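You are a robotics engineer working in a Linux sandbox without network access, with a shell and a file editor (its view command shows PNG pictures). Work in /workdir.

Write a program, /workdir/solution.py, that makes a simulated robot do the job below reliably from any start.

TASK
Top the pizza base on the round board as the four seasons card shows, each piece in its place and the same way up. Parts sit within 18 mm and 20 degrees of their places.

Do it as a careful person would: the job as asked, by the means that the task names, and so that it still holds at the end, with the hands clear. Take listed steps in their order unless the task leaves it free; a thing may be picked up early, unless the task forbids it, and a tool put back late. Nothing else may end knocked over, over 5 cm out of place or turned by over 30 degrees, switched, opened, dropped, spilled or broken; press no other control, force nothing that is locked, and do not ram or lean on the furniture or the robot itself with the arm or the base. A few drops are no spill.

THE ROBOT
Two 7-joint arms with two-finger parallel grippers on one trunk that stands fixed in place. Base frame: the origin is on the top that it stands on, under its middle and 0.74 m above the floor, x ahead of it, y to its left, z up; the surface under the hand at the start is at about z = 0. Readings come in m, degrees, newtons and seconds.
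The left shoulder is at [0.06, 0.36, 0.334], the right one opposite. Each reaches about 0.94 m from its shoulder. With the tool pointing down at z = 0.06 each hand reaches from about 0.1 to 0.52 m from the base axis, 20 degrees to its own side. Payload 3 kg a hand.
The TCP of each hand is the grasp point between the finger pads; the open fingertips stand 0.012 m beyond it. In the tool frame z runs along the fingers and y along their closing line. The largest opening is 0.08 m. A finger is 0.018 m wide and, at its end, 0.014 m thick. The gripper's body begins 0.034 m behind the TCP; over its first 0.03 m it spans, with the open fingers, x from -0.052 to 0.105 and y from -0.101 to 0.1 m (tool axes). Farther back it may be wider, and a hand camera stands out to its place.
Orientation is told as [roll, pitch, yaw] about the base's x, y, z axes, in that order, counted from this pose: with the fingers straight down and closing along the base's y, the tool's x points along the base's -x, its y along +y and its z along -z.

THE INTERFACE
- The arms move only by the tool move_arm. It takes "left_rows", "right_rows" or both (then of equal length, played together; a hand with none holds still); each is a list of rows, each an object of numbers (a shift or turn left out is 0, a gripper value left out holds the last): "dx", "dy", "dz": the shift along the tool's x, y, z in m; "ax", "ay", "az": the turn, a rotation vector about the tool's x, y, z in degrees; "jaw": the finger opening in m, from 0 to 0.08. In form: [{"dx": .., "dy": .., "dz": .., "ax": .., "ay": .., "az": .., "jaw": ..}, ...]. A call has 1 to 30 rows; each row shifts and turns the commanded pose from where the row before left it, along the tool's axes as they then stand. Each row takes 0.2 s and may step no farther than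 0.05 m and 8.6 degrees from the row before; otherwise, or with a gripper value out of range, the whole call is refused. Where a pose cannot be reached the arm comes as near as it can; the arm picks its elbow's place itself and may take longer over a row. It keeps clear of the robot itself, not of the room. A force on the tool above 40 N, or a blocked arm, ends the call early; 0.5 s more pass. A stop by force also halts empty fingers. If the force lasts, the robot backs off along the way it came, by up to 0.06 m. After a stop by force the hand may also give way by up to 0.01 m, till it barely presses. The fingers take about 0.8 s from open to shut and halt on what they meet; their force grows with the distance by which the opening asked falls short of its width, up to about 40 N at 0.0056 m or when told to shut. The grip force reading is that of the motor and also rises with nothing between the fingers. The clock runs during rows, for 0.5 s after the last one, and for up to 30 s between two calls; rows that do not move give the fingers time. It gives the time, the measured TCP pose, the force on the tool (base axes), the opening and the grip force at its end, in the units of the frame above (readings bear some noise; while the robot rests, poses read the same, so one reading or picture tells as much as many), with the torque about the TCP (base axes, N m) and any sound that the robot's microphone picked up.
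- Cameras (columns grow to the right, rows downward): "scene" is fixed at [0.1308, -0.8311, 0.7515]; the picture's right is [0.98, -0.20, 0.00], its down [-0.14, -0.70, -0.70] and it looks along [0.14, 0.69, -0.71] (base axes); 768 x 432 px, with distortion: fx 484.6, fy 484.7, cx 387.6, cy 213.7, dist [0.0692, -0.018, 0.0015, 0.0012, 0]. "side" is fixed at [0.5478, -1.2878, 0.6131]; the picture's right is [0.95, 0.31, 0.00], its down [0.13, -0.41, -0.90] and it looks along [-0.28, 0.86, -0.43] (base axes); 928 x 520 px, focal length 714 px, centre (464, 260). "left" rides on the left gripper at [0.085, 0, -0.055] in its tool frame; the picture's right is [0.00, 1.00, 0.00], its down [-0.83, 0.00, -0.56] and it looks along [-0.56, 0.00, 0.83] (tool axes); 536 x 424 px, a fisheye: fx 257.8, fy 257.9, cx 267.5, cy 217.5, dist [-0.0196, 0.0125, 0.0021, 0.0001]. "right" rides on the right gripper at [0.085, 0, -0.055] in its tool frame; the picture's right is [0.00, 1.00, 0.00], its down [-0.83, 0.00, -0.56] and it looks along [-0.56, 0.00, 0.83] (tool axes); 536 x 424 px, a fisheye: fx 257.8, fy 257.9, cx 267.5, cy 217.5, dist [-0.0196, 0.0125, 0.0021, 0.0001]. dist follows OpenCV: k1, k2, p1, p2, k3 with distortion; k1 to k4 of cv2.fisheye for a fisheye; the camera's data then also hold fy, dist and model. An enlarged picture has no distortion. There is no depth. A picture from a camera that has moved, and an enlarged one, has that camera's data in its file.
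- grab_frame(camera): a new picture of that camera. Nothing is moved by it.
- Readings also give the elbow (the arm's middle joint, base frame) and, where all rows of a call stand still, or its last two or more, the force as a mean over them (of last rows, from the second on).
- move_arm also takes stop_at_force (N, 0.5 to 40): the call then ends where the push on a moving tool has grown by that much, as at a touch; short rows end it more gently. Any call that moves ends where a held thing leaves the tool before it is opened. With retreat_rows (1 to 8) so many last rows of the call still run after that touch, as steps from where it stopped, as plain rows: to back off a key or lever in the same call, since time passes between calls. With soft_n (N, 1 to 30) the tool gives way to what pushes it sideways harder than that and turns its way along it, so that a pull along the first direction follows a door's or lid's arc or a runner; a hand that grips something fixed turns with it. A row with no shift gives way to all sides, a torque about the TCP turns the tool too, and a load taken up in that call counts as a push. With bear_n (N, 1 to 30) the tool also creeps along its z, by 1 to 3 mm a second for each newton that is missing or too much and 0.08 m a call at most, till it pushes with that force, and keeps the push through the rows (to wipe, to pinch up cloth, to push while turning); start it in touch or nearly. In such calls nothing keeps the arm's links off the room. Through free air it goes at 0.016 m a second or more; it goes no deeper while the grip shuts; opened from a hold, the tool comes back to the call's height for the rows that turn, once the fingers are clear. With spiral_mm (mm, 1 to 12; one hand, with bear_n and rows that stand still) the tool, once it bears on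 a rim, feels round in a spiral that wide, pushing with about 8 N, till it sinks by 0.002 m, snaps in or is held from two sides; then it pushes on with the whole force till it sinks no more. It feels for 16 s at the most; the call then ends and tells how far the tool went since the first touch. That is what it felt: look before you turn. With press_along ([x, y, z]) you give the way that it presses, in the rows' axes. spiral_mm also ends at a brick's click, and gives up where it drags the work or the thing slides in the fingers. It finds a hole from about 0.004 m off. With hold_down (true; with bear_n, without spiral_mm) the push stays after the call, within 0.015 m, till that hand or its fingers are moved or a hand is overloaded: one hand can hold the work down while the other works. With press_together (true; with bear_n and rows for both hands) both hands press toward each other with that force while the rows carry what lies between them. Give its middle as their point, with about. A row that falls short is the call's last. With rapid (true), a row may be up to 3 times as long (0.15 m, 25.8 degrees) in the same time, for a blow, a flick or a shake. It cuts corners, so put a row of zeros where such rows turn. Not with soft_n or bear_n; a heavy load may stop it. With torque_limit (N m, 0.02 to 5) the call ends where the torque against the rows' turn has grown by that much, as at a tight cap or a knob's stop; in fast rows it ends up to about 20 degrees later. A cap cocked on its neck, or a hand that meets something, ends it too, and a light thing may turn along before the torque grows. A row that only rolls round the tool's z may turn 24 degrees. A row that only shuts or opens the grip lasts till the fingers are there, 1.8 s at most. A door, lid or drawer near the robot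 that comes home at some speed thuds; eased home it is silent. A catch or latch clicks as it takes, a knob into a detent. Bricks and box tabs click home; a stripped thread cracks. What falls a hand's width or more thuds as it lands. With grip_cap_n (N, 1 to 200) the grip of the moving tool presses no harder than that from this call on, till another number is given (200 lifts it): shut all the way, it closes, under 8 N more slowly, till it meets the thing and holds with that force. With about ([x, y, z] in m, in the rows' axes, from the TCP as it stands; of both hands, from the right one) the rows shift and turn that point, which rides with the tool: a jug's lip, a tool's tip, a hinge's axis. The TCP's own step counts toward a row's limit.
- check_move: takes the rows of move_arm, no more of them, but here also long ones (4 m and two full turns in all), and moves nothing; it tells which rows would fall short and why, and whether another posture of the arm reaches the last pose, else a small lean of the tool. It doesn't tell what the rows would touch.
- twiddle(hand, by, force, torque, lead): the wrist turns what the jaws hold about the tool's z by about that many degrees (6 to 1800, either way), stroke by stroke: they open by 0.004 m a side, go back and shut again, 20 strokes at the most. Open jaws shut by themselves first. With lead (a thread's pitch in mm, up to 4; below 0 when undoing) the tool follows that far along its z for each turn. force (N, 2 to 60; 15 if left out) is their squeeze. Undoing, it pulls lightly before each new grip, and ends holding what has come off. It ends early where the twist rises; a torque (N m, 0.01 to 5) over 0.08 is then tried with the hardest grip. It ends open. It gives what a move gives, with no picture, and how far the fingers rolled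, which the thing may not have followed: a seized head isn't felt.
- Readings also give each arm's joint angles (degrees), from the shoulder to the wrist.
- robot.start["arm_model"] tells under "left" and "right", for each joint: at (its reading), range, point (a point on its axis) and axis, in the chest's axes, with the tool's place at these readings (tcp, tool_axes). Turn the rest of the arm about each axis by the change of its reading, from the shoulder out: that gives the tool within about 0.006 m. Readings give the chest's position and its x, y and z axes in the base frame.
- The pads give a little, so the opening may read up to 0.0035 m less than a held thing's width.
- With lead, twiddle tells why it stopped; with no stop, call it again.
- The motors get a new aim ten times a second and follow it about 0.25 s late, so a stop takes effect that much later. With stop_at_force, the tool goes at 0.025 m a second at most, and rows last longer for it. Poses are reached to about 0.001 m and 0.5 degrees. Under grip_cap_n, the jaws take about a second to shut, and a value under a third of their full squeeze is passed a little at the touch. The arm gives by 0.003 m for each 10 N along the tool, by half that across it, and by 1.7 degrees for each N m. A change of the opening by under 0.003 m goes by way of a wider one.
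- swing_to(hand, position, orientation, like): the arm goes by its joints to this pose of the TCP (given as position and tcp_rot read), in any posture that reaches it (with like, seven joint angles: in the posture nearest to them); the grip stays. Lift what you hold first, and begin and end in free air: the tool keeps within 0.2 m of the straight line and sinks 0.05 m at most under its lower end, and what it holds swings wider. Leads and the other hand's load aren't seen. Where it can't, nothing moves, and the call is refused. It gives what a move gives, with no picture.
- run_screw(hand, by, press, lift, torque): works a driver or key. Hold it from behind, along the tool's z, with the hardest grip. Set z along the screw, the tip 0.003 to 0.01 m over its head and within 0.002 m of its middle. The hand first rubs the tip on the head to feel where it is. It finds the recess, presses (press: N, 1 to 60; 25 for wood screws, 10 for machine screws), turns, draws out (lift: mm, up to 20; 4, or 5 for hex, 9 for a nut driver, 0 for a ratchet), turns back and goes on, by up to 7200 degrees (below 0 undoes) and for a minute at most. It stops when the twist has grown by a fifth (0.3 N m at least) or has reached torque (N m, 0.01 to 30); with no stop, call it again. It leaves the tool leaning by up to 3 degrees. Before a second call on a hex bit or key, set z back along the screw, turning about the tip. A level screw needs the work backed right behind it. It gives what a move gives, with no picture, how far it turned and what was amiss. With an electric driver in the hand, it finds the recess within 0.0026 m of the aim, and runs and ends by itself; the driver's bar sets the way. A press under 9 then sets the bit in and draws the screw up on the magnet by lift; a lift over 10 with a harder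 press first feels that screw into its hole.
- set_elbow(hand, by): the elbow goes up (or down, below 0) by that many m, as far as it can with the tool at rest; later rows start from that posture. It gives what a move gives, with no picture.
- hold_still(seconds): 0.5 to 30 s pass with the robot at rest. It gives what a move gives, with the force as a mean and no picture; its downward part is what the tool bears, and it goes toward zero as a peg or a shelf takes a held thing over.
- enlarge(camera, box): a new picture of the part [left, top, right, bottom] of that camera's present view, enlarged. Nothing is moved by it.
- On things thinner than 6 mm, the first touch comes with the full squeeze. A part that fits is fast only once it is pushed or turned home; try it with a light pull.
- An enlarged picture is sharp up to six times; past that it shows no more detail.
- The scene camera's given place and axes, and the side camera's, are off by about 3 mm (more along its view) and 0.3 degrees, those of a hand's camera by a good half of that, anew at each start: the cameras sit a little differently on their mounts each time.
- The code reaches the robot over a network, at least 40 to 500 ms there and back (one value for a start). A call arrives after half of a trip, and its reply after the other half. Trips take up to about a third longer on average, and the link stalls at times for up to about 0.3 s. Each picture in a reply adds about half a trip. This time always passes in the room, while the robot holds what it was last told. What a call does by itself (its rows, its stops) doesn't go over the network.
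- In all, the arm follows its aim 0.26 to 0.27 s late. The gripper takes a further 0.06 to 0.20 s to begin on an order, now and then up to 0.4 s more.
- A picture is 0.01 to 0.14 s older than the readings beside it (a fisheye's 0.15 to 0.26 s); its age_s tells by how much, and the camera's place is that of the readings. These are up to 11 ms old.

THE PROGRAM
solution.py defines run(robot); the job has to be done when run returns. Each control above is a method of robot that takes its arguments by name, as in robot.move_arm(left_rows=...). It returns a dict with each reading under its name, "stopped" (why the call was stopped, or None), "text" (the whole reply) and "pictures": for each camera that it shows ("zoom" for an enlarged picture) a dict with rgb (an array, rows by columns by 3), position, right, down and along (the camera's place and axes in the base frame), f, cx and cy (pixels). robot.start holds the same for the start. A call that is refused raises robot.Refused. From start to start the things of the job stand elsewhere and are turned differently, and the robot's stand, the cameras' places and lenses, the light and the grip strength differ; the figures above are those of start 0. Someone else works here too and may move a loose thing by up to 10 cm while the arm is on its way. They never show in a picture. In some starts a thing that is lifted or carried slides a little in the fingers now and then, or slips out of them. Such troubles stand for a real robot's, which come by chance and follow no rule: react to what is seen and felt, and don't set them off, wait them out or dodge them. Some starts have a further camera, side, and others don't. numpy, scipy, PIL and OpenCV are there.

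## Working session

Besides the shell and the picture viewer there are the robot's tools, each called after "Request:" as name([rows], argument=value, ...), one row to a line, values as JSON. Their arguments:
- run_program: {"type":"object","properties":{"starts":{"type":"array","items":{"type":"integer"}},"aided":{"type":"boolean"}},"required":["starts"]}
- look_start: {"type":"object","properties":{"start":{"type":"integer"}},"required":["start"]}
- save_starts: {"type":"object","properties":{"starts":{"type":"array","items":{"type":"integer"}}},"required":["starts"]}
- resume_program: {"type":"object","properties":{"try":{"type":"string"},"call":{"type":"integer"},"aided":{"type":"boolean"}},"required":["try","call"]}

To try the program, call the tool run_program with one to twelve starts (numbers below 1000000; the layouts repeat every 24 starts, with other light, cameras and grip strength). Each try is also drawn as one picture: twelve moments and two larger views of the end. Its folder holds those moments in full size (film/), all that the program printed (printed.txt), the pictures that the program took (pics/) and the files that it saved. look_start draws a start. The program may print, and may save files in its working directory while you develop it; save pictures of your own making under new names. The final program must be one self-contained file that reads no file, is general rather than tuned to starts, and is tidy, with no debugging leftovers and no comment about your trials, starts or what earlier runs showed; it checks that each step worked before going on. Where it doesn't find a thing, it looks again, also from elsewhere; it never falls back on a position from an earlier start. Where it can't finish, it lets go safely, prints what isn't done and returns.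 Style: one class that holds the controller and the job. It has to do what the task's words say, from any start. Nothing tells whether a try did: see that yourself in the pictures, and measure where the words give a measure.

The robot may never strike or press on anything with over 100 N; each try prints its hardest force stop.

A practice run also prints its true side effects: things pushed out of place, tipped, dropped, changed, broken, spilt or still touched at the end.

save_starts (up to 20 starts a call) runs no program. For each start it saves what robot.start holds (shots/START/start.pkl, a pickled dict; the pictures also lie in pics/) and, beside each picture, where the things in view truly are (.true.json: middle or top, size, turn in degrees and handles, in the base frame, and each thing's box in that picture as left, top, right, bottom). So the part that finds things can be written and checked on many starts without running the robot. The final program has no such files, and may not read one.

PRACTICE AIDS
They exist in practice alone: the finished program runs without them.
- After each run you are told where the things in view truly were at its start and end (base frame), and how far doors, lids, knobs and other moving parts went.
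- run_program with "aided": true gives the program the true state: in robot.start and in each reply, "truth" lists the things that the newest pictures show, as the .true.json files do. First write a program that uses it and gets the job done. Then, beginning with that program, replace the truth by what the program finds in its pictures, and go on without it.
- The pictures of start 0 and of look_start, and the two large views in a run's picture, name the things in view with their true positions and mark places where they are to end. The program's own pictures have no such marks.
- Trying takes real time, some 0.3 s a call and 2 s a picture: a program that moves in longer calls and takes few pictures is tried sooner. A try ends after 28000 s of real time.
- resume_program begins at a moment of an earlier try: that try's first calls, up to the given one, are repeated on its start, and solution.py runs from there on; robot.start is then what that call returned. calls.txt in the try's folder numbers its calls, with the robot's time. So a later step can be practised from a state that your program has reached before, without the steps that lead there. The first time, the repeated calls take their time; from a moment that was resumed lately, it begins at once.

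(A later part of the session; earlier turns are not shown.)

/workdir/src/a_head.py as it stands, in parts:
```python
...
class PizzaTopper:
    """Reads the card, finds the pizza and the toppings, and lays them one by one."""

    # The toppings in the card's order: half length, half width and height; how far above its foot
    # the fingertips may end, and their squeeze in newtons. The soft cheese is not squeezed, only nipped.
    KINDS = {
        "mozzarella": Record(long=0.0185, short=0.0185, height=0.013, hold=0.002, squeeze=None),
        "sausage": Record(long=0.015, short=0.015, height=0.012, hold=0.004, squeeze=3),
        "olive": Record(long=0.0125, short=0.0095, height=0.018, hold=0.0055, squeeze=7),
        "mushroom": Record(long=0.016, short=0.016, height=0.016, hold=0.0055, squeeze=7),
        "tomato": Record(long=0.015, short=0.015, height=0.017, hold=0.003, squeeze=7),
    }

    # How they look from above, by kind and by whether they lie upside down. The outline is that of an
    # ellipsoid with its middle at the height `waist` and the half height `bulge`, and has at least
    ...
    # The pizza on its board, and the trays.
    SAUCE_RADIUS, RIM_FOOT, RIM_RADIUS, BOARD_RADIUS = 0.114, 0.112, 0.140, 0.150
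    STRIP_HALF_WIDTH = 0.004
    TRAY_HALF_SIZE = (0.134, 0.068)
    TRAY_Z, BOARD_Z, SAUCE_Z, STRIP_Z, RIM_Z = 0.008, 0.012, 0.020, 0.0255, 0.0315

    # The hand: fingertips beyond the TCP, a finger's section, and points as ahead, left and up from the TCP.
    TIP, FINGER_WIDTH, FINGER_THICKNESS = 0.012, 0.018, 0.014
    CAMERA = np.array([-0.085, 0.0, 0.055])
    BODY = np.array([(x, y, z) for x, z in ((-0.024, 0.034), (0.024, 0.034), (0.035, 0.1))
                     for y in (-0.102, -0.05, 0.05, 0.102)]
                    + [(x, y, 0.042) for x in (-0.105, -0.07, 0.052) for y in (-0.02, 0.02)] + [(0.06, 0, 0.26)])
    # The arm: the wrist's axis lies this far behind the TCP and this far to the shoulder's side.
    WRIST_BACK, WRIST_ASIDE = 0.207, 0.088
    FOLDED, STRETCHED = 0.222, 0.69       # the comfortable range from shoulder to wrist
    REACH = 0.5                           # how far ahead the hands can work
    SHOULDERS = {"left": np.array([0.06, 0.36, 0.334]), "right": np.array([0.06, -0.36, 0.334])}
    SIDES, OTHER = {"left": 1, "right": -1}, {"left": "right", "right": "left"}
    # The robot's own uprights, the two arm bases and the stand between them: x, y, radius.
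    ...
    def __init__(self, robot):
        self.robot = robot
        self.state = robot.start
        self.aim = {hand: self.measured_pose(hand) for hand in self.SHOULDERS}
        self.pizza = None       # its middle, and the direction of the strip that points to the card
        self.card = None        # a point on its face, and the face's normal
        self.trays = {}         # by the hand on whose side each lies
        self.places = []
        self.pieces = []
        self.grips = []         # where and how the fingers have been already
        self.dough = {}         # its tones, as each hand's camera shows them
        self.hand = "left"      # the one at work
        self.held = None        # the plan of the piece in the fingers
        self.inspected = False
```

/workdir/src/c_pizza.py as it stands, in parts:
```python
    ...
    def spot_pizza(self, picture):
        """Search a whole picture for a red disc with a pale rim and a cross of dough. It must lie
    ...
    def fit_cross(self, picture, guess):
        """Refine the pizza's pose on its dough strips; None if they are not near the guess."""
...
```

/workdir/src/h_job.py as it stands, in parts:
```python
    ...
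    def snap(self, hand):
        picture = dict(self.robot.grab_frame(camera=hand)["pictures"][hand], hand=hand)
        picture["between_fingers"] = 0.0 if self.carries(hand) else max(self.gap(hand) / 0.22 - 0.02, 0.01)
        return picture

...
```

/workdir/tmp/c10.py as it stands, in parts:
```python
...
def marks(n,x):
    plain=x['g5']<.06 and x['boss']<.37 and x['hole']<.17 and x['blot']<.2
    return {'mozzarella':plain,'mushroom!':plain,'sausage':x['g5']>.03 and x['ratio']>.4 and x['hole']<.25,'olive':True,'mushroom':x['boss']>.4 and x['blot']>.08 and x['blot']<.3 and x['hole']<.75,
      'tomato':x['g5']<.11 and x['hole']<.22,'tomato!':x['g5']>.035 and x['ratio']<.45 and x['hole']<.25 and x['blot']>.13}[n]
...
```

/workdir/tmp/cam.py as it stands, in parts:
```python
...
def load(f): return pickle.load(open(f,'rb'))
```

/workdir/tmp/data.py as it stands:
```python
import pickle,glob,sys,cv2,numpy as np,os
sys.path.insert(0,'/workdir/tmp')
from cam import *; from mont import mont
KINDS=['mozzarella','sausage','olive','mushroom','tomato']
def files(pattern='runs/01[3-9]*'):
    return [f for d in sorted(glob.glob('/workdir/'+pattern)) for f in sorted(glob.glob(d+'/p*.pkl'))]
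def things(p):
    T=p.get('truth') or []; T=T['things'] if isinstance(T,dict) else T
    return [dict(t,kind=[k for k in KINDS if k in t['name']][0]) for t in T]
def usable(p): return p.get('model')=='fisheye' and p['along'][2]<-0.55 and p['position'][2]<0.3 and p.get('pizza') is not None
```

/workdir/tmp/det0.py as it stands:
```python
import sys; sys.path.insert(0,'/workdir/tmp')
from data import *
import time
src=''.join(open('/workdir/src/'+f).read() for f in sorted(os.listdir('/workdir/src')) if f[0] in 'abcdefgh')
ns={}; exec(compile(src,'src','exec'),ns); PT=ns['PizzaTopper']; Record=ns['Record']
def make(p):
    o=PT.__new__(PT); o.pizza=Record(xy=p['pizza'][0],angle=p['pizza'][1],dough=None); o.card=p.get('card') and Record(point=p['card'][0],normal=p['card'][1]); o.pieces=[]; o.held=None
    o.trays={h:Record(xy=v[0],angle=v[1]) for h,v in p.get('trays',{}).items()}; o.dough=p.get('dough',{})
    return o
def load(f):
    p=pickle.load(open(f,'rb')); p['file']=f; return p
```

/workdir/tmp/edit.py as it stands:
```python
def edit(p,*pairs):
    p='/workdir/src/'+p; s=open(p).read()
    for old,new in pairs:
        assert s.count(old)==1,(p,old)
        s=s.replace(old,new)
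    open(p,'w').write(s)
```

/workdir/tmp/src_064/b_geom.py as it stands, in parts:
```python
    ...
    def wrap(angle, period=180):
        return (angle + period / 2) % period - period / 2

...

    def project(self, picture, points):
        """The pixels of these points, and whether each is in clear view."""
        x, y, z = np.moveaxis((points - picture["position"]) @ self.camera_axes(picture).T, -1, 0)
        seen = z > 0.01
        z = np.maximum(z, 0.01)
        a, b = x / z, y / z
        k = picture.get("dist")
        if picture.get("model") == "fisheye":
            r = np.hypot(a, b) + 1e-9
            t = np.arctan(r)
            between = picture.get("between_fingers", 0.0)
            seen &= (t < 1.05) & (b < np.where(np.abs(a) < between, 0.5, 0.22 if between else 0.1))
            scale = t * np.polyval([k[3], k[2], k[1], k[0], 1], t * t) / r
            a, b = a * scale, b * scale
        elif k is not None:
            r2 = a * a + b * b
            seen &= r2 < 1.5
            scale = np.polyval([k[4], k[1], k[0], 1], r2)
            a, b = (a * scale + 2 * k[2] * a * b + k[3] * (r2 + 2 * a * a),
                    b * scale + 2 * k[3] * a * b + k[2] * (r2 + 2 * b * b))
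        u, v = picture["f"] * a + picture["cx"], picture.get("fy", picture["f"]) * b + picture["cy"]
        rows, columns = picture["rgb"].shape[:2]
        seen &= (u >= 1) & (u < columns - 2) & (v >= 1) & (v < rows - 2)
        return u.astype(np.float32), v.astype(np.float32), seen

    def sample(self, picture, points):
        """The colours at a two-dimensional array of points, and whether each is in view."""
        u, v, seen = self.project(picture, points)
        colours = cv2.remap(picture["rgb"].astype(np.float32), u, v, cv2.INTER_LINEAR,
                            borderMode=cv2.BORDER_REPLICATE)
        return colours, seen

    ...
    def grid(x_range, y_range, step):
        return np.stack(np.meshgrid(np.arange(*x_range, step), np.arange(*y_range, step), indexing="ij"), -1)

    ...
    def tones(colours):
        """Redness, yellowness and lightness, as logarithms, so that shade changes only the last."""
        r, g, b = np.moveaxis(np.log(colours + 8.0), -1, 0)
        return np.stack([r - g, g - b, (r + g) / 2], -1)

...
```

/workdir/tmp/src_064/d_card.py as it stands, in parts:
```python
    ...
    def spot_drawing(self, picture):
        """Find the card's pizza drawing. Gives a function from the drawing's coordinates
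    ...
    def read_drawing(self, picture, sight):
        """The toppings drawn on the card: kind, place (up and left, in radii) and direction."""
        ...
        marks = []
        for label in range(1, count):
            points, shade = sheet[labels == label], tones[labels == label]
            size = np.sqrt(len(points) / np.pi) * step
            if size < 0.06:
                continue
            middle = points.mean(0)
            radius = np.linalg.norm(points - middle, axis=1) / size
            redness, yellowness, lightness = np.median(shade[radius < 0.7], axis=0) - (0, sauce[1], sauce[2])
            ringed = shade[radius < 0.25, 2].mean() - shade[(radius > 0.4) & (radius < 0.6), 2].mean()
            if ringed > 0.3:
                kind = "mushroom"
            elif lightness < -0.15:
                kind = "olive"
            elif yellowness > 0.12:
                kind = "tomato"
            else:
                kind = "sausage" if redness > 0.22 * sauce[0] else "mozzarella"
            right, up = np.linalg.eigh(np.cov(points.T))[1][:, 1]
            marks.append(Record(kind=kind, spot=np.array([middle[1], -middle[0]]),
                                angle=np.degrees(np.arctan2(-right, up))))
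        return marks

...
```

Request:
save_starts(starts=[2220,2221,2222,2223,2224,2225,2226,2227,2228,2229,2230,2231,2232,2233,2234,2235,2236,2237,2238,2239])

```text
shots/2220: start.pkl, pics/000_scene.true.json, pics/000_right.true.json, pics/000_left.true.json, pics/000_side.true.json
shots/2221: start.pkl, pics/000_scene.true.json, pics/000_right.true.json, pics/000_left.true.json, pics/000_side.true.json
shots/2222: start.pkl, pics/000_scene.true.json, pics/000_right.true.json, pics/000_left.true.json, pics/000_side.true.json
shots/2223: start.pkl, pics/000_scene.true.json, pics/000_right.true.json, pics/000_left.true.json, pics/000_side.true.json
shots/2224: start.pkl, pics/000_scene.true.json, pics/000_right.true.json, pics/000_left.true.json, pics/000_side.true.json
shots/2225: start.pkl, pics/000_scene.true.json, pics/000_right.true.json, pics/000_left.true.json, pics/000_side.true.json
shots/2226: start.pkl, pics/000_scene.true.json, pics/000_right.true.json, pics/000_left.true.json, pics/000_side.true.json
shots/2227: start.pkl, pics/000_scene.true.json, pics/000_right.true.json, pics/000_left.true.json, pics/000_side.true.json
shots/2228: start.pkl, pics/000_scene.true.json, pics/000_right.true.json, pics/000_left.true.json, pics/000_side.true.json
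shots/2229: start.pkl, pics/000_scene.true.json, pics/000_right.true.json, pics/000_left.true.json, pics/000_side.true.json
shots/2230: start.pkl, pics/000_scene.true.json, pics/000_right.true.json, pics/000_left.true.json, pics/000_side.true.json
shots/2231: start.pkl, pics/000_scene.true.json, pics/000_right.true.json, pics/000_left.true.json, pics/000_side.true.json
shots/2232: start.pkl, pics/000_scene.true.json, pics/000_right.true.json, pics/000_left.true.json, pics/000_side.true.json
shots/2233: start.pkl, pics/000_scene.true.json, pics/000_right.true.json, pics/000_left.true.json, pics/000_side.true.json
shots/2234: start.pkl, pics/000_scene.true.json, pics/000_right.true.json, pics/000_left.true.json, pics/000_side.true.json
shots/2235: start.pkl, pics/000_scene.true.json, pics/000_right.true.json, pics/000_left.true.json, pics/000_side.true.json
shots/2236: start.pkl, pics/000_scene.true.json, pics/000_right.true.json, pics/000_left.true.json, pics/000_side.true.json
shots/2237: start.pkl, pics/000_scene.true.json, pics/000_right.true.json, pics/000_left.true.json, pics/000_side.true.json
shots/2238: start.pkl, pics/000_scene.true.json, pics/000_right.true.json, pics/000_left.true.json, pics/000_side.true.json
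shots/2239: start.pkl, pics/000_scene.true.json, pics/000_right.true.json, pics/000_left.true.json, pics/000_side.true.json
```

```bash
cd /workdir && ls shots | wc -l && python3 tmp/casts.py && python3 - <<'E'
import pickle,numpy as np
R=pickle.load(open('/workdir/tmp/casts.pkl','rb'))
for r in R:
    if r[2]>0.25 or r[3]>0.26 or r[2]<0.02 or r[5]>0.1 or r[6]<85 or r[6]>155:
        d=pickle.load(open(f'/workdir/shots/{r[0]}/start.pkl','rb'))
        print(r[0],r[1],np.round(r[2:7],2),d[r[1]+'_position'])
E
```

```text
266
red [-0.03  0.05  0.08  0.14  0.19  0.22  0.56] lo ['2217r', '2100r', '2145l', '2026r'] hi ['322l', '2142l', '2125r', '2092r', '2126r']
yellow [0.02 0.07 0.1  0.15 0.2  0.22 0.38] lo ['2026r', '2066r', '2217r', '2020r'] hi ['322l', '2216l', '2087l', '2185l', '2025l']
light [4.4  4.49 4.61 4.78 4.95 5.07 5.33] lo ['2046l', '2010r', '2128r', '2126r'] hi ['2044l', '2054l', '2105r', '2006r', '2165r']
clip [0.   0.   0.   0.   0.01 0.08 0.3 ] lo ['2072l', '2076l', '2163l', '2163r'] hi ['2044l', '2065r', '322l', '2125l', '2068l']
median [ 82.67  91.08  99.7  118.   138.67 152.46 182.67] lo ['2189r', '2100r', '2057r', '2228r'] hi ['2044l', '2065r', '2207l', '2125l', '2068l']
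noise [0.53 0.54 0.58 0.66 0.77 0.82 0.95] lo ['2234l', '2153r', '2029l', '1012r'] hi ['2149r', '2044l', '2002r', '2020l', '2056l']
sharp [0.27 0.3  0.33 0.4  0.51 0.53 0.55] lo ['2158l', '2043l', '2060l', '2232l'] hi ['2100l', '2228r', '2118r', '2002r', '2214l']
322 left [  0.56   0.38   5.04   0.22 122.33] [0.6434, -0.0283, 0.3155]
2035 left [2.10e-01 1.90e-01 4.83e+00 1.30e-01 1.58e+02] [0.5543, -0.0783, 0.3102]
2044 left [1.4000e-01 1.5000e-01 5.3300e+00 3.0000e-01 1.8267e+02] [0.6317, -0.0382, 0.2509]
2065 right [1.5000e-01 1.8000e-01 5.0200e+00 2.9000e-01 1.7633e+02] [0.4208, -0.5392, 0.2992]
2068 left [  0.22   0.16   4.92   0.17 159.  ] [0.5568, -0.0581, 0.3367]
2081 right [1.6000e-01 2.2000e-01 5.1000e+00 1.2000e-01 1.4667e+02] [0.3785, -0.4646, 0.3067]
2125 left [  0.19   0.17   5.02   0.19 159.67] [0.6215, -0.0575, 0.312]
2142 left [  0.25   0.21   4.63   0.   119.67] [0.5211, -0.0488, 0.3429]
2189 right [ 0.21  0.2   4.46  0.   82.67] [0.385, -0.5503, 0.2483]
2206 left [1.30e-01 9.00e-02 4.88e+00 8.00e-02 1.57e+02] [0.5543, -0.0766, 0.3533]
2207 left [1.3000e-01 1.5000e-01 5.0700e+00 1.6000e-01 1.6433e+02] [0.5269, -0.0178, 0.2651]
2217 right [-3.00e-02  4.00e-02  5.01e+00  0.00e+00  1.31e+02] [0.3534, -0.478, 0.3519]
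```

View /workdir/tmp/casts.png

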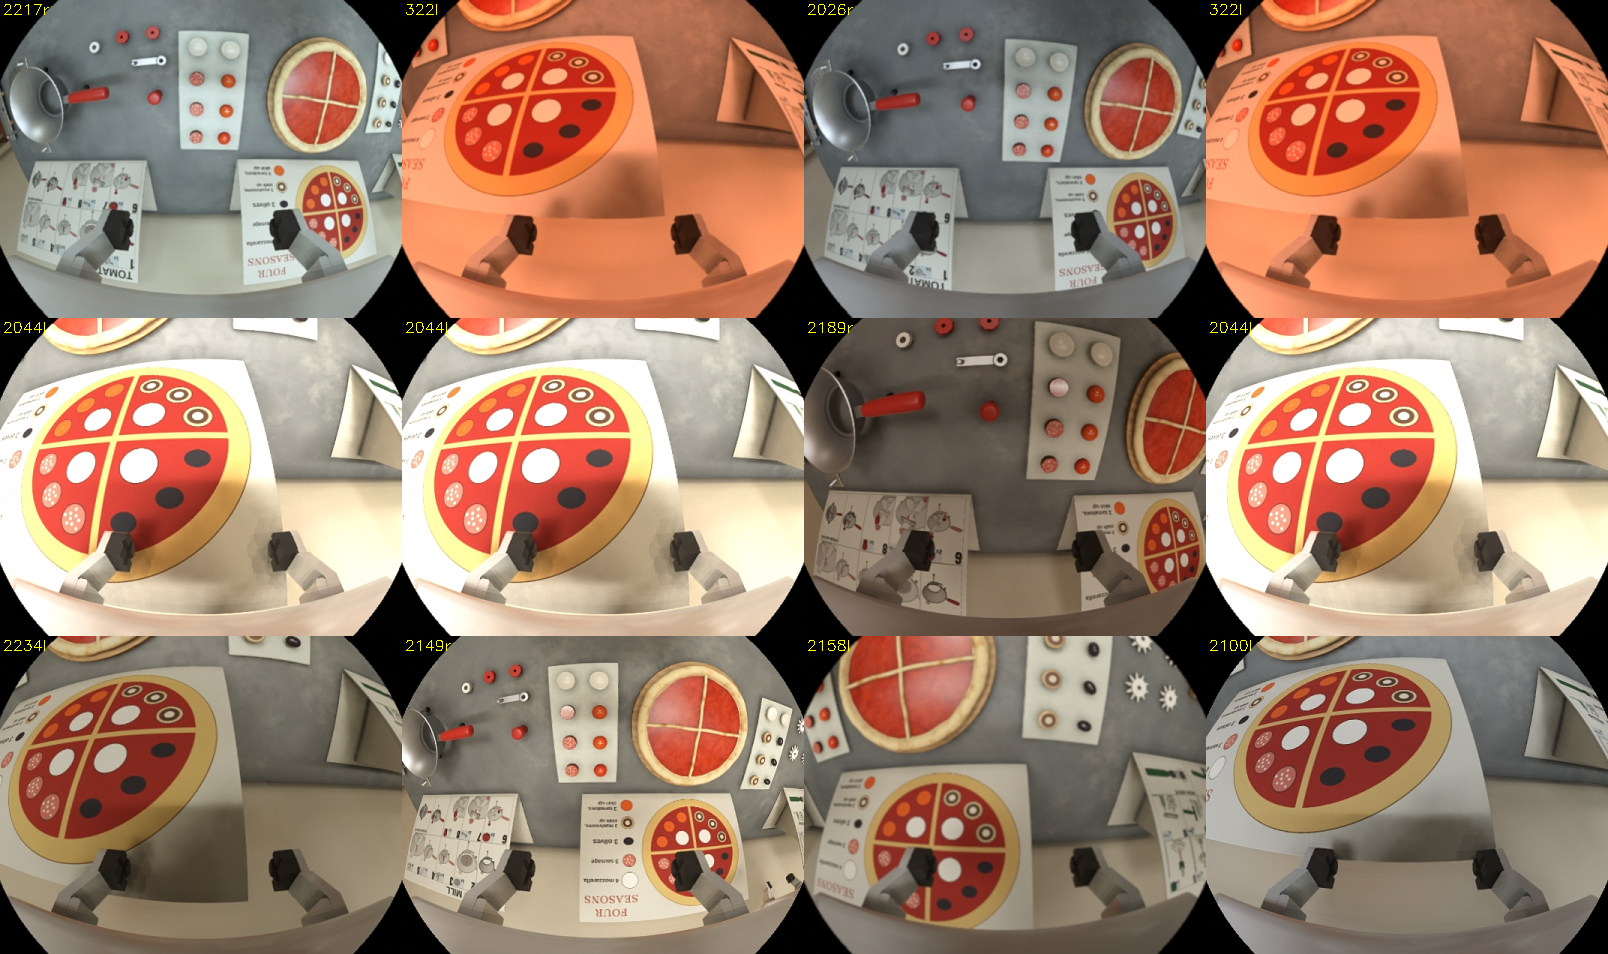

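```bash
cd /workdir && cat > tmp/cardset.py <<'E'
import sys; sys.path.insert(0,'/workdir/tmp')
from det0 import *
import json
from PIL import Image
def pic(f):
    j=json.load(open(f[:-4]+'.json')); j={k:(np.array(v) if k in('position','right','down','along') else v) for k,v in j.items()}
    j['rgb']=np.array(Image.open(f).convert('RGB')); j['file']=f; return j
if __name__=='__main__':
    seen={}
    for d in sorted(glob.glob('/workdir/runs/0*'))[::-1]:
        s=d.split('start')[1]
        if s in seen or not os.path.exists(d+'/pics/000_left.png'): continue
        P=[]
        for f in sorted(glob.glob(d+'/pics/0[01]*_left.png'))[1:8]:
            j=json.load(open(f[:-4]+'.json'))
            if abs(j['along'][2]+0.336)<0.05: P.append(pic(f))
        if len(P)>=2: seen[s]=dict(start=pic(d+'/pics/000_left.png'),cards=P,wide=pic(sorted(glob.glob(d+'/pics/0[01]*_left.png'))[1]))
    print(len(seen),sum(len(v['cards']) for v in seen.values()))
    pickle.dump(seen,open('/workdir/tmp/cardset.pkl','wb'))
    o=PT.__new__(PT); R=[]
    for s,v in seen.items():
        body=lambda p:PT.tones(np.median(p['rgb'][-16:,200:336].reshape(-1,3),0))
        z=o.fit_cross(dict(v['wide'],between_fingers=.25),Record(xy=np.array([.357,-.185]),angle=0))
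        c=v['cards'][0]; paper=PT.tones(np.median(c['rgb'][60:80,330:350].reshape(-1,3),0))
        if z: R.append((*body(v['start']),*body(v['wide']),*body(c),*z.dough,*paper))
        if s in('322','2044'): print(s,np.round(R[-1],2))
    R=np.array(R); ok=R[:,0]<.3; R=R[ok]; print(len(R)); print('mean',R.mean(0).round(2)); print('sd  ',R.std(0).round(3))
    for k,n in((0,'start'),(3,'wide'),(6,'card')): print(n,'dough-body sd',(R[:,9:12]-R[:,k:k+3]).std(0).round(3),'paper-body sd',(R[:,12:15]-R[:,k:k+3]).std(0).round(3))
E
python3 tmp/cardset.py
```

```text
66 137
322 [0.57 0.37 5.04 0.53 0.34 5.12 0.61 0.39 5.03 0.39 0.53 5.37 0.48 0.35
 5.2 ]
2044 [0.15 0.15 5.33 0.1  0.12 5.39 0.16 0.14 5.36 0.   0.12 5.57 0.   0.
 5.57]
65
mean [0.15 0.15 4.78 0.11 0.12 4.83 0.16 0.15 4.87 0.13 0.31 5.31 0.05 0.11
 5.17]
sd   [0.04  0.039 0.137 0.035 0.035 0.125 0.037 0.036 0.117 0.031 0.04  0.089
 0.029 0.033 0.171]
start dough-body sd [0.03  0.032 0.107] paper-body sd [0.026 0.027 0.173]
wide dough-body sd [0.027 0.028 0.081] paper-body sd [0.025 0.025 0.168]
card dough-body sd [0.027 0.027 0.083] paper-body sd [0.022 0.021 0.162]
```

```bash
cd /workdir && cat > tmp/cardfeat.py <<'E'
import sys; sys.path.insert(0,'/workdir/tmp')
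from det0 import *
from multiprocessing import Pool
P={'mozzarella':[(a*32,b*32) for a in(1,-1) for b in(1,-1)]}
for k,(a,b) in dict(olive=(1,1),sausage=(1,-1),mushroom=(-1,1),tomato=(-1,-1)).items(): P[k]=[(a*x,b*y) for x,y in((86,26),(63.5,63.5),(26,86))]
D=pickle.load(open('/workdir/tmp/cardset.pkl','rb'))
def aug(rgb,g,rd,ye):
    gain=g*np.exp(np.array([rd*.6,-rd*.4,-rd*.4-ye]))
    return np.clip(rgb*gain,0,255).astype(np.uint8)
def gains(rgb):
    b=np.median(rgb[-16:,200:336].reshape(-1,3),0)/np.exp([.15,0,-.15]); return b.mean()/b
AUG=dict(plain=(1,0,0),dark=(.6,0,0),bright=(1.4,0,0),blown=(1.75,0,0),orange=(1.15,.45,.25),blue=(1.1,-.35,-.3))
o=PT.__new__(PT); o.pizza=Record(xy=np.array([.357,-.185]),angle=0)
def one(s):
    out=[]
    for p in D[s]['cards'][:2]:
        p=dict(p,between_fingers=.34); g0=gains(D[s]['start']['rgb'])
        sight=o.spot_drawing(dict(p,rgb=p['rgb']*g0))
        if sight is None: print('no sight',s); continue
        sheet=o.grid((-1,1.001),(-1,1.001),.01); d=sight(sheet); d/=np.linalg.norm(d,axis=-1,keepdims=True)
        inside=(np.linalg.norm(sheet,axis=-1)<.96)&(np.abs(sheet).min(-1)>.07)
        for name,a in AUG.items():
            if s in('322','2044') and name!='plain': continue
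            rgb=aug(p['rgb'],*a)*gains(aug(D[s]['start']['rgb'],*a))
            col,_=o.sample(dict(p,rgb=rgb),p['position']+d); t=o.tones(col); sauce=np.median(t[inside],0)
            strip=np.median(t[(np.abs(sheet).min(-1)<.015)&(np.linalg.norm(sheet,axis=-1)<.9)],0)
            for k,pl in P.items():
                for q in pl:
                    c=np.array([-q[1],q[0]])/114; r=np.linalg.norm(sheet-c,axis=-1)/{'mozzarella':.162,'olive':.085}.get(k,.13)
                    m=np.median(t[r<.7],0); green=t[r<.7][:,2]-t[r<.7][:,0]/2
                    out.append((s if s in('322','2044') else name,k,np.linalg.norm((m-sauce)[:2])/sauce[0],m[0]/sauce[0],np.percentile(t[r<.7][:,0],85)/sauce[0],m[1]-sauce[1],m[2]-sauce[2],t[r<.25,2].mean()-t[(r>.4)&(r<.6),2].mean(),np.subtract(*np.percentile(green,[90,10])),(m[0]-strip[0])/(sauce[0]-strip[0]),sauce[0],strip[0]))
    return out
if __name__=='__main__':
    R=sum(Pool(4).map(one,list(D)),[]); pickle.dump(R,open('/workdir/tmp/cardfeat.pkl','wb'))
    names='dist red red85 yellow light ringed speck relred sauce strip'.split()
    for k in P:
        print(k.ljust(8),*[n.center(11) for n in names])
        for a in list(AUG)+['322','2044']:
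            A=np.array([r[2:] for r in R if r[0]==a and r[1]==k])
            if len(A): print(a.rjust(8),*['%5.2f %5.2f'%(lo,hi) for lo,hi in zip(A.min(0),A.max(0))],sep='|')
E
python3 tmp/cardfeat.py
```

```text
mozzarella     dist        red        red85       yellow      light       ringed      speck       relred      sauce       strip   
   plain| 0.91  1.08|-0.06  0.10|-0.06  0.10|-0.21 -0.07| 0.64  0.90|-0.00  0.00| 0.00  0.06|-0.25 -0.14| 0.90  1.06| 0.11  0.25
    dark| 0.91  1.08|-0.07  0.09|-0.07  0.10|-0.19 -0.06| 0.62  0.86|-0.00  0.00| 0.00  0.06|-0.25 -0.14| 0.87  1.00| 0.11  0.24
  bright| 0.91  1.16|-0.12  0.10|-0.12  0.10|-0.31 -0.08| 0.42  0.87|-0.00  0.00| 0.00  0.06|-0.26  0.00| 0.85  1.09|-0.11  0.26
   blown| 0.89  1.20|-0.14  0.14|-0.14  0.14|-0.31 -0.11| 0.32  0.67|-0.00  0.00| 0.00  0.00|-0.07  0.00| 0.65  1.11|-0.12  0.13
  orange| 0.96  1.62|-0.60  0.04|-0.59  0.06|-0.21 -0.08| 0.56  0.84|-0.00  0.00| 0.00  0.06|-0.38 -0.11| 0.77  1.07|-0.28  0.22
    blue| 0.74  1.04|-0.04  0.26|-0.03  0.26|-0.13  0.18| 0.57  0.91|-0.00  0.00| 0.00  0.06|-0.23  0.07| 0.92  1.09| 0.12  0.25
     322| 1.05  1.16|-0.14 -0.03|-0.13 -0.02|-0.23 -0.20| 0.70  0.75|-0.00  0.00| 0.01  0.04|-0.30 -0.18| 1.00  1.01| 0.13  0.13
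    2044| 1.02  1.02|-0.00 -0.00|-0.00  0.00|-0.18 -0.17| 0.49  0.57|-0.00  0.00| 0.00  0.01|-0.01 -0.00| 0.95  0.99| 0.00  0.01
olive        dist        red        red85       yellow      light       ringed      speck       relred      sauce       strip   
   plain| 0.85  0.98| 0.04  0.17| 0.05  0.28|-0.22 -0.18|-0.58 -0.47|-0.02  0.02| 0.02  0.07|-0.19 -0.01| 0.90  1.06| 0.11  0.25
    dark| 0.85  0.98| 0.04  0.17| 0.06  0.26|-0.21 -0.16|-0.55 -0.45|-0.02  0.02| 0.02  0.07|-0.21 -0.02| 0.87  1.00| 0.11  0.24
  bright| 0.85  0.99| 0.04  0.18| 0.05  0.28|-0.24 -0.18|-0.60 -0.43|-0.02  0.03| 0.02  0.08|-0.19  0.17| 0.85  1.09|-0.11  0.26
   blown| 0.79  0.99| 0.04  0.25| 0.06  0.30|-0.24 -0.19|-0.61 -0.33|-0.02  0.03| 0.02  0.08|-0.05  0.22| 0.65  1.11|-0.12  0.13
  orange| 0.84  0.99| 0.04  0.18| 0.05  0.28|-0.24 -0.17|-0.59 -0.39|-0.02  0.02| 0.02  0.08|-0.19  0.35| 0.77  1.07|-0.28  0.22
    blue| 0.86  1.00| 0.03  0.17| 0.06  0.28|-0.24 -0.19|-0.60 -0.47|-0.03  0.02| 0.02  0.08|-0.20 -0.01| 0.92  1.09| 0.12  0.25
     322| 0.85  0.88| 0.15  0.18| 0.20  0.27|-0.23 -0.22|-0.53 -0.49|-0.01  0.01| 0.06  0.08| 0.03  0.06| 1.00  1.01| 0.13  0.13
    2044| 0.93  0.95| 0.07  0.09| 0.08  0.12|-0.19 -0.18|-0.53 -0.50|-0.00  0.01| 0.03  0.04| 0.06  0.09| 0.95  0.99| 0.00  0.01
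sausage      dist        red        red85       yellow      light       ringed      speck       relred      sauce       strip   
   plain| 0.52  0.65| 0.36  0.48| 0.42  0.54|-0.10 -0.02| 0.42  0.57|-0.01  0.03| 0.17  0.40| 0.25  0.34| 0.90  1.06| 0.11  0.25
    dark| 0.51  0.64| 0.37  0.49| 0.43  0.55|-0.09 -0.01| 0.40  0.54|-0.01  0.03| 0.16  0.39| 0.26  0.34| 0.87  1.00| 0.11  0.24
  bright| 0.53  0.90| 0.11  0.47| 0.18  0.53|-0.11 -0.03| 0.36  0.58|-0.01  0.03| 0.14  0.40| 0.08  0.37| 0.85  1.09|-0.11  0.26
   blown| 0.66  1.11|-0.09  0.34|-0.09  0.44|-0.21 -0.03| 0.32  0.53|-0.01  0.02| 0.00  0.38| 0.00  0.31| 0.65  1.11|-0.12  0.13
  orange| 0.54  0.99| 0.01  0.46| 0.10  0.53|-0.11 -0.02| 0.35  0.57|-0.01  0.03| 0.17  0.40| 0.20  0.36| 0.77  1.07|-0.28  0.22
    blue| 0.53  0.65| 0.36  0.47| 0.42  0.53|-0.11 -0.02| 0.43  0.59|-0.01  0.04| 0.17  0.41| 0.21  0.33| 0.92  1.09| 0.12  0.25
     322| 0.62  0.69| 0.32  0.38| 0.41  0.46|-0.11 -0.10| 0.48  0.51| 0.01  0.02| 0.24  0.29| 0.22  0.30| 1.00  1.01| 0.13  0.13
    2044| 0.73  0.84| 0.17  0.27| 0.25  0.35|-0.05 -0.02| 0.37  0.41|-0.00  0.02| 0.26  0.32| 0.16  0.26| 0.95  0.99| 0.00  0.01
mushroom     dist        red        red85       yellow      light       ringed      speck       relred      sauce       strip   
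   plain| 0.68  0.83| 0.17  0.33| 0.23  0.39| 0.02  0.16|-0.34  0.24| 0.56  1.00| 0.75  1.28|-0.03  0.22| 0.90  1.06| 0.11  0.25
    dark| 0.68  0.82| 0.18  0.32| 0.24  0.38| 0.02  0.14|-0.33  0.22| 0.54  0.96| 0.73  1.22|-0.03  0.21| 0.87  1.00| 0.11  0.24
  bright| 0.65  0.83| 0.17  0.36| 0.22  0.43| 0.01  0.17|-0.35  0.25| 0.38  1.02| 0.67  1.31|-0.01  0.41| 0.85  1.09|-0.11  0.26
   blown| 0.55  0.84| 0.17  0.48| 0.23  0.57| 0.01  0.17|-0.30  0.28| 0.20  0.94| 0.45  1.31| 0.10  0.52| 0.65  1.11|-0.12  0.13
  orange| 0.62  0.83| 0.17  0.39| 0.23  0.47| 0.01  0.16|-0.34  0.24| 0.44  0.99| 0.76  1.29|-0.01  0.56| 0.77  1.07|-0.28  0.22
    blue| 0.68  0.82| 0.18  0.33| 0.23  0.39| 0.00  0.17|-0.34  0.24| 0.55  1.02| 0.76  1.31|-0.02  0.19| 0.92  1.09| 0.12  0.25
     322| 0.69  0.74| 0.26  0.32| 0.39  0.46| 0.06  0.16|-0.11  0.13| 0.65  0.84| 1.02  1.23| 0.15  0.23| 1.00  1.01| 0.13  0.13
    2044| 0.74  0.79| 0.21  0.27| 0.29  0.34| 0.05  0.10|-0.21 -0.00| 0.63  0.84| 0.95  1.14| 0.20  0.26| 0.95  0.99| 0.00  0.01
tomato       dist        red        red85       yellow      light       ringed      speck       relred      sauce       strip   
   plain| 0.46  0.66| 0.65  0.96| 0.66  0.97| 0.28  0.63| 0.16  0.45|-0.03 -0.00| 0.03  0.09| 0.60  0.96| 0.90  1.06| 0.11  0.25
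    dark| 0.46  0.65| 0.66  0.98| 0.67  0.99| 0.27  0.57| 0.15  0.43|-0.03 -0.00| 0.02  0.09| 0.61  0.97| 0.87  1.00| 0.11  0.24
  bright| 0.57  0.79| 0.35  0.96| 0.36  0.97| 0.28  0.67| 0.13  0.44|-0.03  0.03| 0.03  0.09| 0.39  0.96| 0.85  1.09|-0.11  0.26
   blown| 0.62  1.06| 0.13  0.88| 0.14  0.89| 0.29  0.69| 0.10  0.34|-0.00  0.04| 0.03  0.09| 0.18  0.87| 0.65  1.11|-0.12  0.13
  orange| 0.57  0.87| 0.29  0.97| 0.30  0.98| 0.29  0.65| 0.12  0.39|-0.03  0.04| 0.03  0.09| 0.46  0.96| 0.77  1.07|-0.28  0.22
    blue| 0.46  0.67| 0.64  0.96| 0.66  0.97| 0.28  0.66| 0.16  0.46|-0.03 -0.00| 0.03  0.09| 0.57  0.95| 0.92  1.09| 0.12  0.25
     322| 0.63  0.66| 0.69  0.89| 0.70  0.91| 0.56  0.65| 0.21  0.35|-0.02  0.01| 0.05  0.08| 0.65  0.88| 1.00  1.01| 0.13  0.13
    2044| 0.63  0.78| 0.49  0.76| 0.49  0.76| 0.55  0.58| 0.19  0.26| 0.01  0.03| 0.03  0.06| 0.48  0.76| 0.95  0.99| 0.00  0.01
```

```bash
cd /workdir/tmp && grep -n "gains\|balance" ../src/*.py; python3 - <<'E'
from edit import edit
edit('a_head.py',('''    CAMERA = np.array([-0.085, 0.0, 0.055])
''','''    CAMERA = np.array([-0.085, 0.0, 0.055])
    BODY_COLOUR = np.array([1.16, 1.0, 0.86])     # red, green and blue of the gripper's shaded underside
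'''),('''        self.pizza = None       # its middle''','''        self.gains = {hand: self.white_balance(robot.start["pictures"][hand]) for hand in self.SHOULDERS}
        self.pizza = None       # its middle'''))
edit('b_geom.py',('''    def project(self, picture, points):
''','''    def white_balance(self, picture):
        """Gains that undo a hand camera's colour cast, judged by the gripper at the picture's lower edge."""
        rows, columns = picture["rgb"].shape[:2]
        body = picture["rgb"][rows - rows // 25:, columns * 3 // 8:columns * 5 // 8]
        cast = (np.median(body, axis=(0, 1)) + 1) / self.BODY_COLOUR
        return cast.mean() / cast

    def project(self, picture, points):
'''),('''        colours = cv2.remap(picture["rgb"].astype(np.float32), u, v, cv2.INTER_LINEAR,
                            borderMode=cv2.BORDER_REPLICATE)
''','''        colours = cv2.remap(np.asarray(picture["rgb"], np.float32), u, v, cv2.INTER_LINEAR,
                            borderMode=cv2.BORDER_REPLICATE)
'''))
edit('h_job.py',('''        picture["between_fingers"] = 0.0''','''        picture["rgb"] = np.float32(picture["rgb"] * self.gains[hand])
        picture["between_fingers"] = 0.0'''))
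edit('d_card.py',('''            redness, yellowness, lightness = np.median(shade[radius < 0.7], axis=0) - (0, sauce[1], sauce[2])
            ringed = shade[radius < 0.25, 2].mean() - shade[(radius > 0.4) & (radius < 0.6), 2].mean()
            if ringed > 0.3:
                kind = "mushroom"
            elif lightness < -0.15:
                kind = "olive"
            elif yellowness > 0.12:
                kind = "tomato"
            else:
                kind = "sausage" if redness > 0.22 * sauce[0] else "mozzarella"
''','''            face = shade[radius < 0.65]
            _, yellowness, lightness = np.median(face, axis=0) - sauce
            ringed = shade[radius < 0.25, 2].mean() - shade[(radius > 0.4) & (radius < 0.6), 2].mean()
            specks = np.ptp(np.percentile(face[:, 2] - face[:, 0] / 2, (10, 90)))
            if ringed > 0.12:
                kind = "mushroom"
            elif lightness < -0.15:
                kind = "olive"
            elif yellowness > 0.2:
                kind = "tomato"
            else:
                kind = "mozzarella" if specks < 0.1 and size > 0.15 else "sausage"
'''),('''            marks.append(Record(kind=kind, spot''','''            marks.append(Record(kind=kind, spot'''))
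E
cat > cardtest.py <<'E'
from cardfeat import *
from collections import Counter
def test(s):
    out=[]
    for name,a in dict(AUG,worst=(1.45,.45,.25),vdark=(.45,0,0)).items():
        if s in('322','2044') and name!='plain': continue
        g=o.white_balance(dict(rgb=aug(D[s]['start']['rgb'],*a))); tag=s if s in('322','2044') else name
        w=dict(D[s]['wide'],between_fingers=.25,rgb=np.float32(aug(D[s]['wide']['rgb'],*a)*g)); z=o.spot_pizza(w)
        out.append((tag,'pizza ok' if z and z.support>=40 and np.hypot(*(z.xy-(.357,-.185)))<.008 else 'pizza BAD',[]))
        for p in D[s]['cards'][:6 if s=='322' else 2]:
            p=dict(p,between_fingers=.34,rgb=np.float32(aug(p['rgb'],*a)*g)); sight=o.spot_drawing(p)
            if sight is None: out.append((tag,'no sight',[])); continue
            M=o.read_drawing(p,sight)
            err=[min((np.linalg.norm(m.spot*114-q) for m in M if m.kind==k),default=99) for k in P for q in P[k]]
            ang=max((abs(o.wrap(m.angle-90)) for m in M if m.kind=='olive'),default=0)
            out.append((tag,'ok' if len(M)==16 and max(err)<4 and ang<8 else 'WRONG %d'%len(M),[max(err),ang]))
    return out
if __name__=='__main__':
    R=sum(Pool(4).map(test,list(D)),[])
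    for t in dict.fromkeys(r[0] for r in R):
        E=np.array([r[2] for r in R if r[0]==t and r[1]=='ok']).reshape(-1,2)
        print(t,dict(Counter(r[1] for r in R if r[0]==t)),E.max(0).round(1) if len(E) else '')
E
python3 cardtest.py; ls *.py | tr '\n' ' '
```

```text
322 {'pizza ok': 1, 'ok': 5, 'WRONG 16': 1} [1.  6.3]
plain {'pizza ok': 64, 'ok': 128} [1.1 7.3]
dark {'pizza ok': 64, 'ok': 128} [1.1 6.1]
bright {'pizza ok': 64, 'ok': 128} [1.1 7.7]
blown {'pizza ok': 64, 'ok': 116, 'WRONG 13': 2, 'WRONG 15': 4, 'WRONG 11': 3, 'WRONG 20': 1, 'WRONG 17': 1, 'WRONG 16': 1} [3.2 5.6]
orange {'pizza ok': 64, 'ok': 126, 'WRONG 17': 1, 'WRONG 20': 1} [1.1 5.3]
blue {'pizza ok': 64, 'ok': 128} [1.1 7.7]
worst {'pizza ok': 64, 'ok': 86, 'WRONG 12': 1, 'WRONG 16': 7, 'WRONG 15': 14, 'WRONG 17': 8, 'WRONG 13': 2, 'WRONG 11': 2, 'WRONG 18': 2, 'WRONG 19': 1, 'WRONG 14': 2, 'WRONG 20': 2, 'no sight': 1} [2.6 5. ]
vdark {'pizza ok': 64, 'ok': 128} [1.1 5.6]
2044 {'pizza ok': 1, 'ok': 2} [1.1 3. ]
base.py c1.py c10.py c11.py c2.py c3.py c4.py c5.py c6.py c7.py c8.py c9.py cam.py card1.py card2.py cardfeat.py cardset.py cardtest.py casts.py data.py det0.py dev_log.py dev_truth.py e1.py e2.py e3.py edit.py elbows.py grips.py hard.py hardv.py ls.py mont.py mstat.py ph1.py plans.py plot.py prep.py probe_ab.py probe_c.py probe_drop.py probe_flip.py probe_jaw.py probe_l.py probe_m.py probe_mozz.py probe_mozz2.py probe_p.py probe_phase.py probe_saus.py probe_scatter.py probe_scatter2.py probe_trace.py probe_trace2.py probe_wedge.py replay322.py score.py show.py solution_054.py solution_064.py starts_all.py t1.py t10.py t11.py t12.py t13.py t14.py t15.py t16.py t2.py t3.py t4.py t5.py t6.py t7.py t8.py t9.py tr1.py tr2.py tr3.py zerr.py 
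```

```bash
cd /workdir/tmp && cat > cardbad.py <<'E'
from cardfeat import *
from collections import Counter
ims=[]
for s in D:
    for name,a in dict(plain=(1,0,0),blown=(1.75,0,0),orange=(1.15,.45,.25)).items():
        if (s in('322','2044'))!=(name=='plain'): continue
        g=o.white_balance(dict(rgb=aug(D[s]['start']['rgb'],*a)))
        for p in D[s]['cards'][:6 if s=='322' else 2]:
            p=dict(p,between_fingers=.34,rgb=np.float32(aug(p['rgb'],*a)*g)); sight=o.spot_drawing(p)
            M=o.read_drawing(p,sight)
            err=[min((np.linalg.norm(m.spot*114-q) for m in M if m.kind==k),default=99) for k in P for q in P[k]]
            ang=max((abs(o.wrap(m.angle-90)) for m in M if m.kind=='olive'),default=0)
            if not(len(M)==16 and max(err)<4 and ang<8):
                print(s,name,dict(Counter(m.kind[:4] for m in M)),round(max(err),1),round(ang,1))
                im=np.clip(p['rgb'][30:290,130:390],0,255).astype(np.uint8).copy(); cv2.putText(im,s+name,(2,14),0,.5,(0,0,255),1); ims.append(im)
ims=ims[:12]+[ims[0]*0]*(12-len(ims[:12]))
cv2.imwrite('cardbad.png',np.vstack([np.hstack(ims[:6]),np.hstack(ims[6:])])[...,::-1])
E
python3 cardbad.py; sed -n 1,60p e3.py | cut -c1-220
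```

```text
322 plain {'mush': 3, 'oliv': 3, 'mozz': 4, 'toma': 3, 'saus': 3} 0.8 8.6
2059 blown {'mush': 1, 'oliv': 3, 'saus': 5, 'mozz': 3, 'toma': 1} 84.6 1.7
324 blown {'mush': 3, 'oliv': 3, 'mozz': 4, 'saus': 4, 'toma': 1} 84.7 5.1
320 blown {'mush': 3, 'oliv': 3, 'mozz': 4, 'toma': 2, 'saus': 3} 25.1 2.5
308 blown {'saus': 4, 'oliv': 3, 'mozz': 3, 'toma': 3} 99 2.3
308 blown {'mush': 1, 'oliv': 3, 'saus': 5, 'mozz': 2} 99 1.3
308 orange {'mush': 1, 'saus': 6, 'oliv': 3, 'mozz': 4, 'toma': 3} 84.3 1.4
251 blown {'mush': 4, 'oliv': 7, 'mozz': 4, 'saus': 3, 'toma': 2} 43.8 53.5
248 blown {'mush': 3, 'oliv': 3, 'saus': 4, 'mozz': 4, 'toma': 3} 0.9 1.3
248 blown {'mush': 3, 'oliv': 3, 'mozz': 4, 'saus': 4, 'toma': 1} 84.2 0.8
247 blown {'mush': 3, 'oliv': 3, 'mozz': 4, 'saus': 4, 'toma': 1} 84.6 3.2
232 blown {'mush': 3, 'oliv': 3, 'mozz': 4, 'saus': 5, 'toma': 1} 83.9 1.7
230 blown {'saus': 5, 'oliv': 3, 'mozz': 2, 'toma': 1} 99 1.4
230 blown {'mush': 1, 'oliv': 3, 'saus': 5, 'mozz': 2} 99 1.2
230 orange {'mush': 4, 'oliv': 5, 'saus': 5, 'mozz': 4, 'toma': 2} 43.3 68.0
from e2 import *
np.set_printoptions(precision=2)
big=[r for r in R if r['t'] and r['s'] and r['h']<0.2 and np.linalg.norm(r['s']['xy']-r['t']['centre'][:2])>0.009]
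for tag,L in(('miss',[r for r in miss if r['t']['tilt']<60]),('false',[r for r in false if r['s']['kind']!='mozzarella'][::3])):
  for r in L:
    p=load(r['f']); o=make(p); t=r['t']; c=np.array(t['centre']) if t else np.r_[r['s']['xy'],.02]; cam=p['position']
    kind=t['kind'] if t else r['s']['kind']; pt=cam+(c-cam)*(cam[2]-.022)/(cam[2]-c[2]); pts=o.find_rounds(p); i=np.linalg.norm(pts-pt,axis=1).argmin()
    look=o.LOOKS[kind,False]; fit=o.fit_outline(p,pts[i],kind,look); face=o.read_face(p,np.r_[fit.xy,fit.floor+max(look.waist,.009)],o.KINDS[kind].short)
    print(tag,os.path.basename(r['f'])[4:-4],kind[:4],p.get('by'),'h%.2f'%cam[2],'cand %.0f'%(np.linalg.norm(pts[i]-pt)*1000),'err %.0f'%(np.linalg.norm(fit.xy-c[:2])*1000),'whole',int(fit.whole),'sh %.1f'%fit.sharpness,
```

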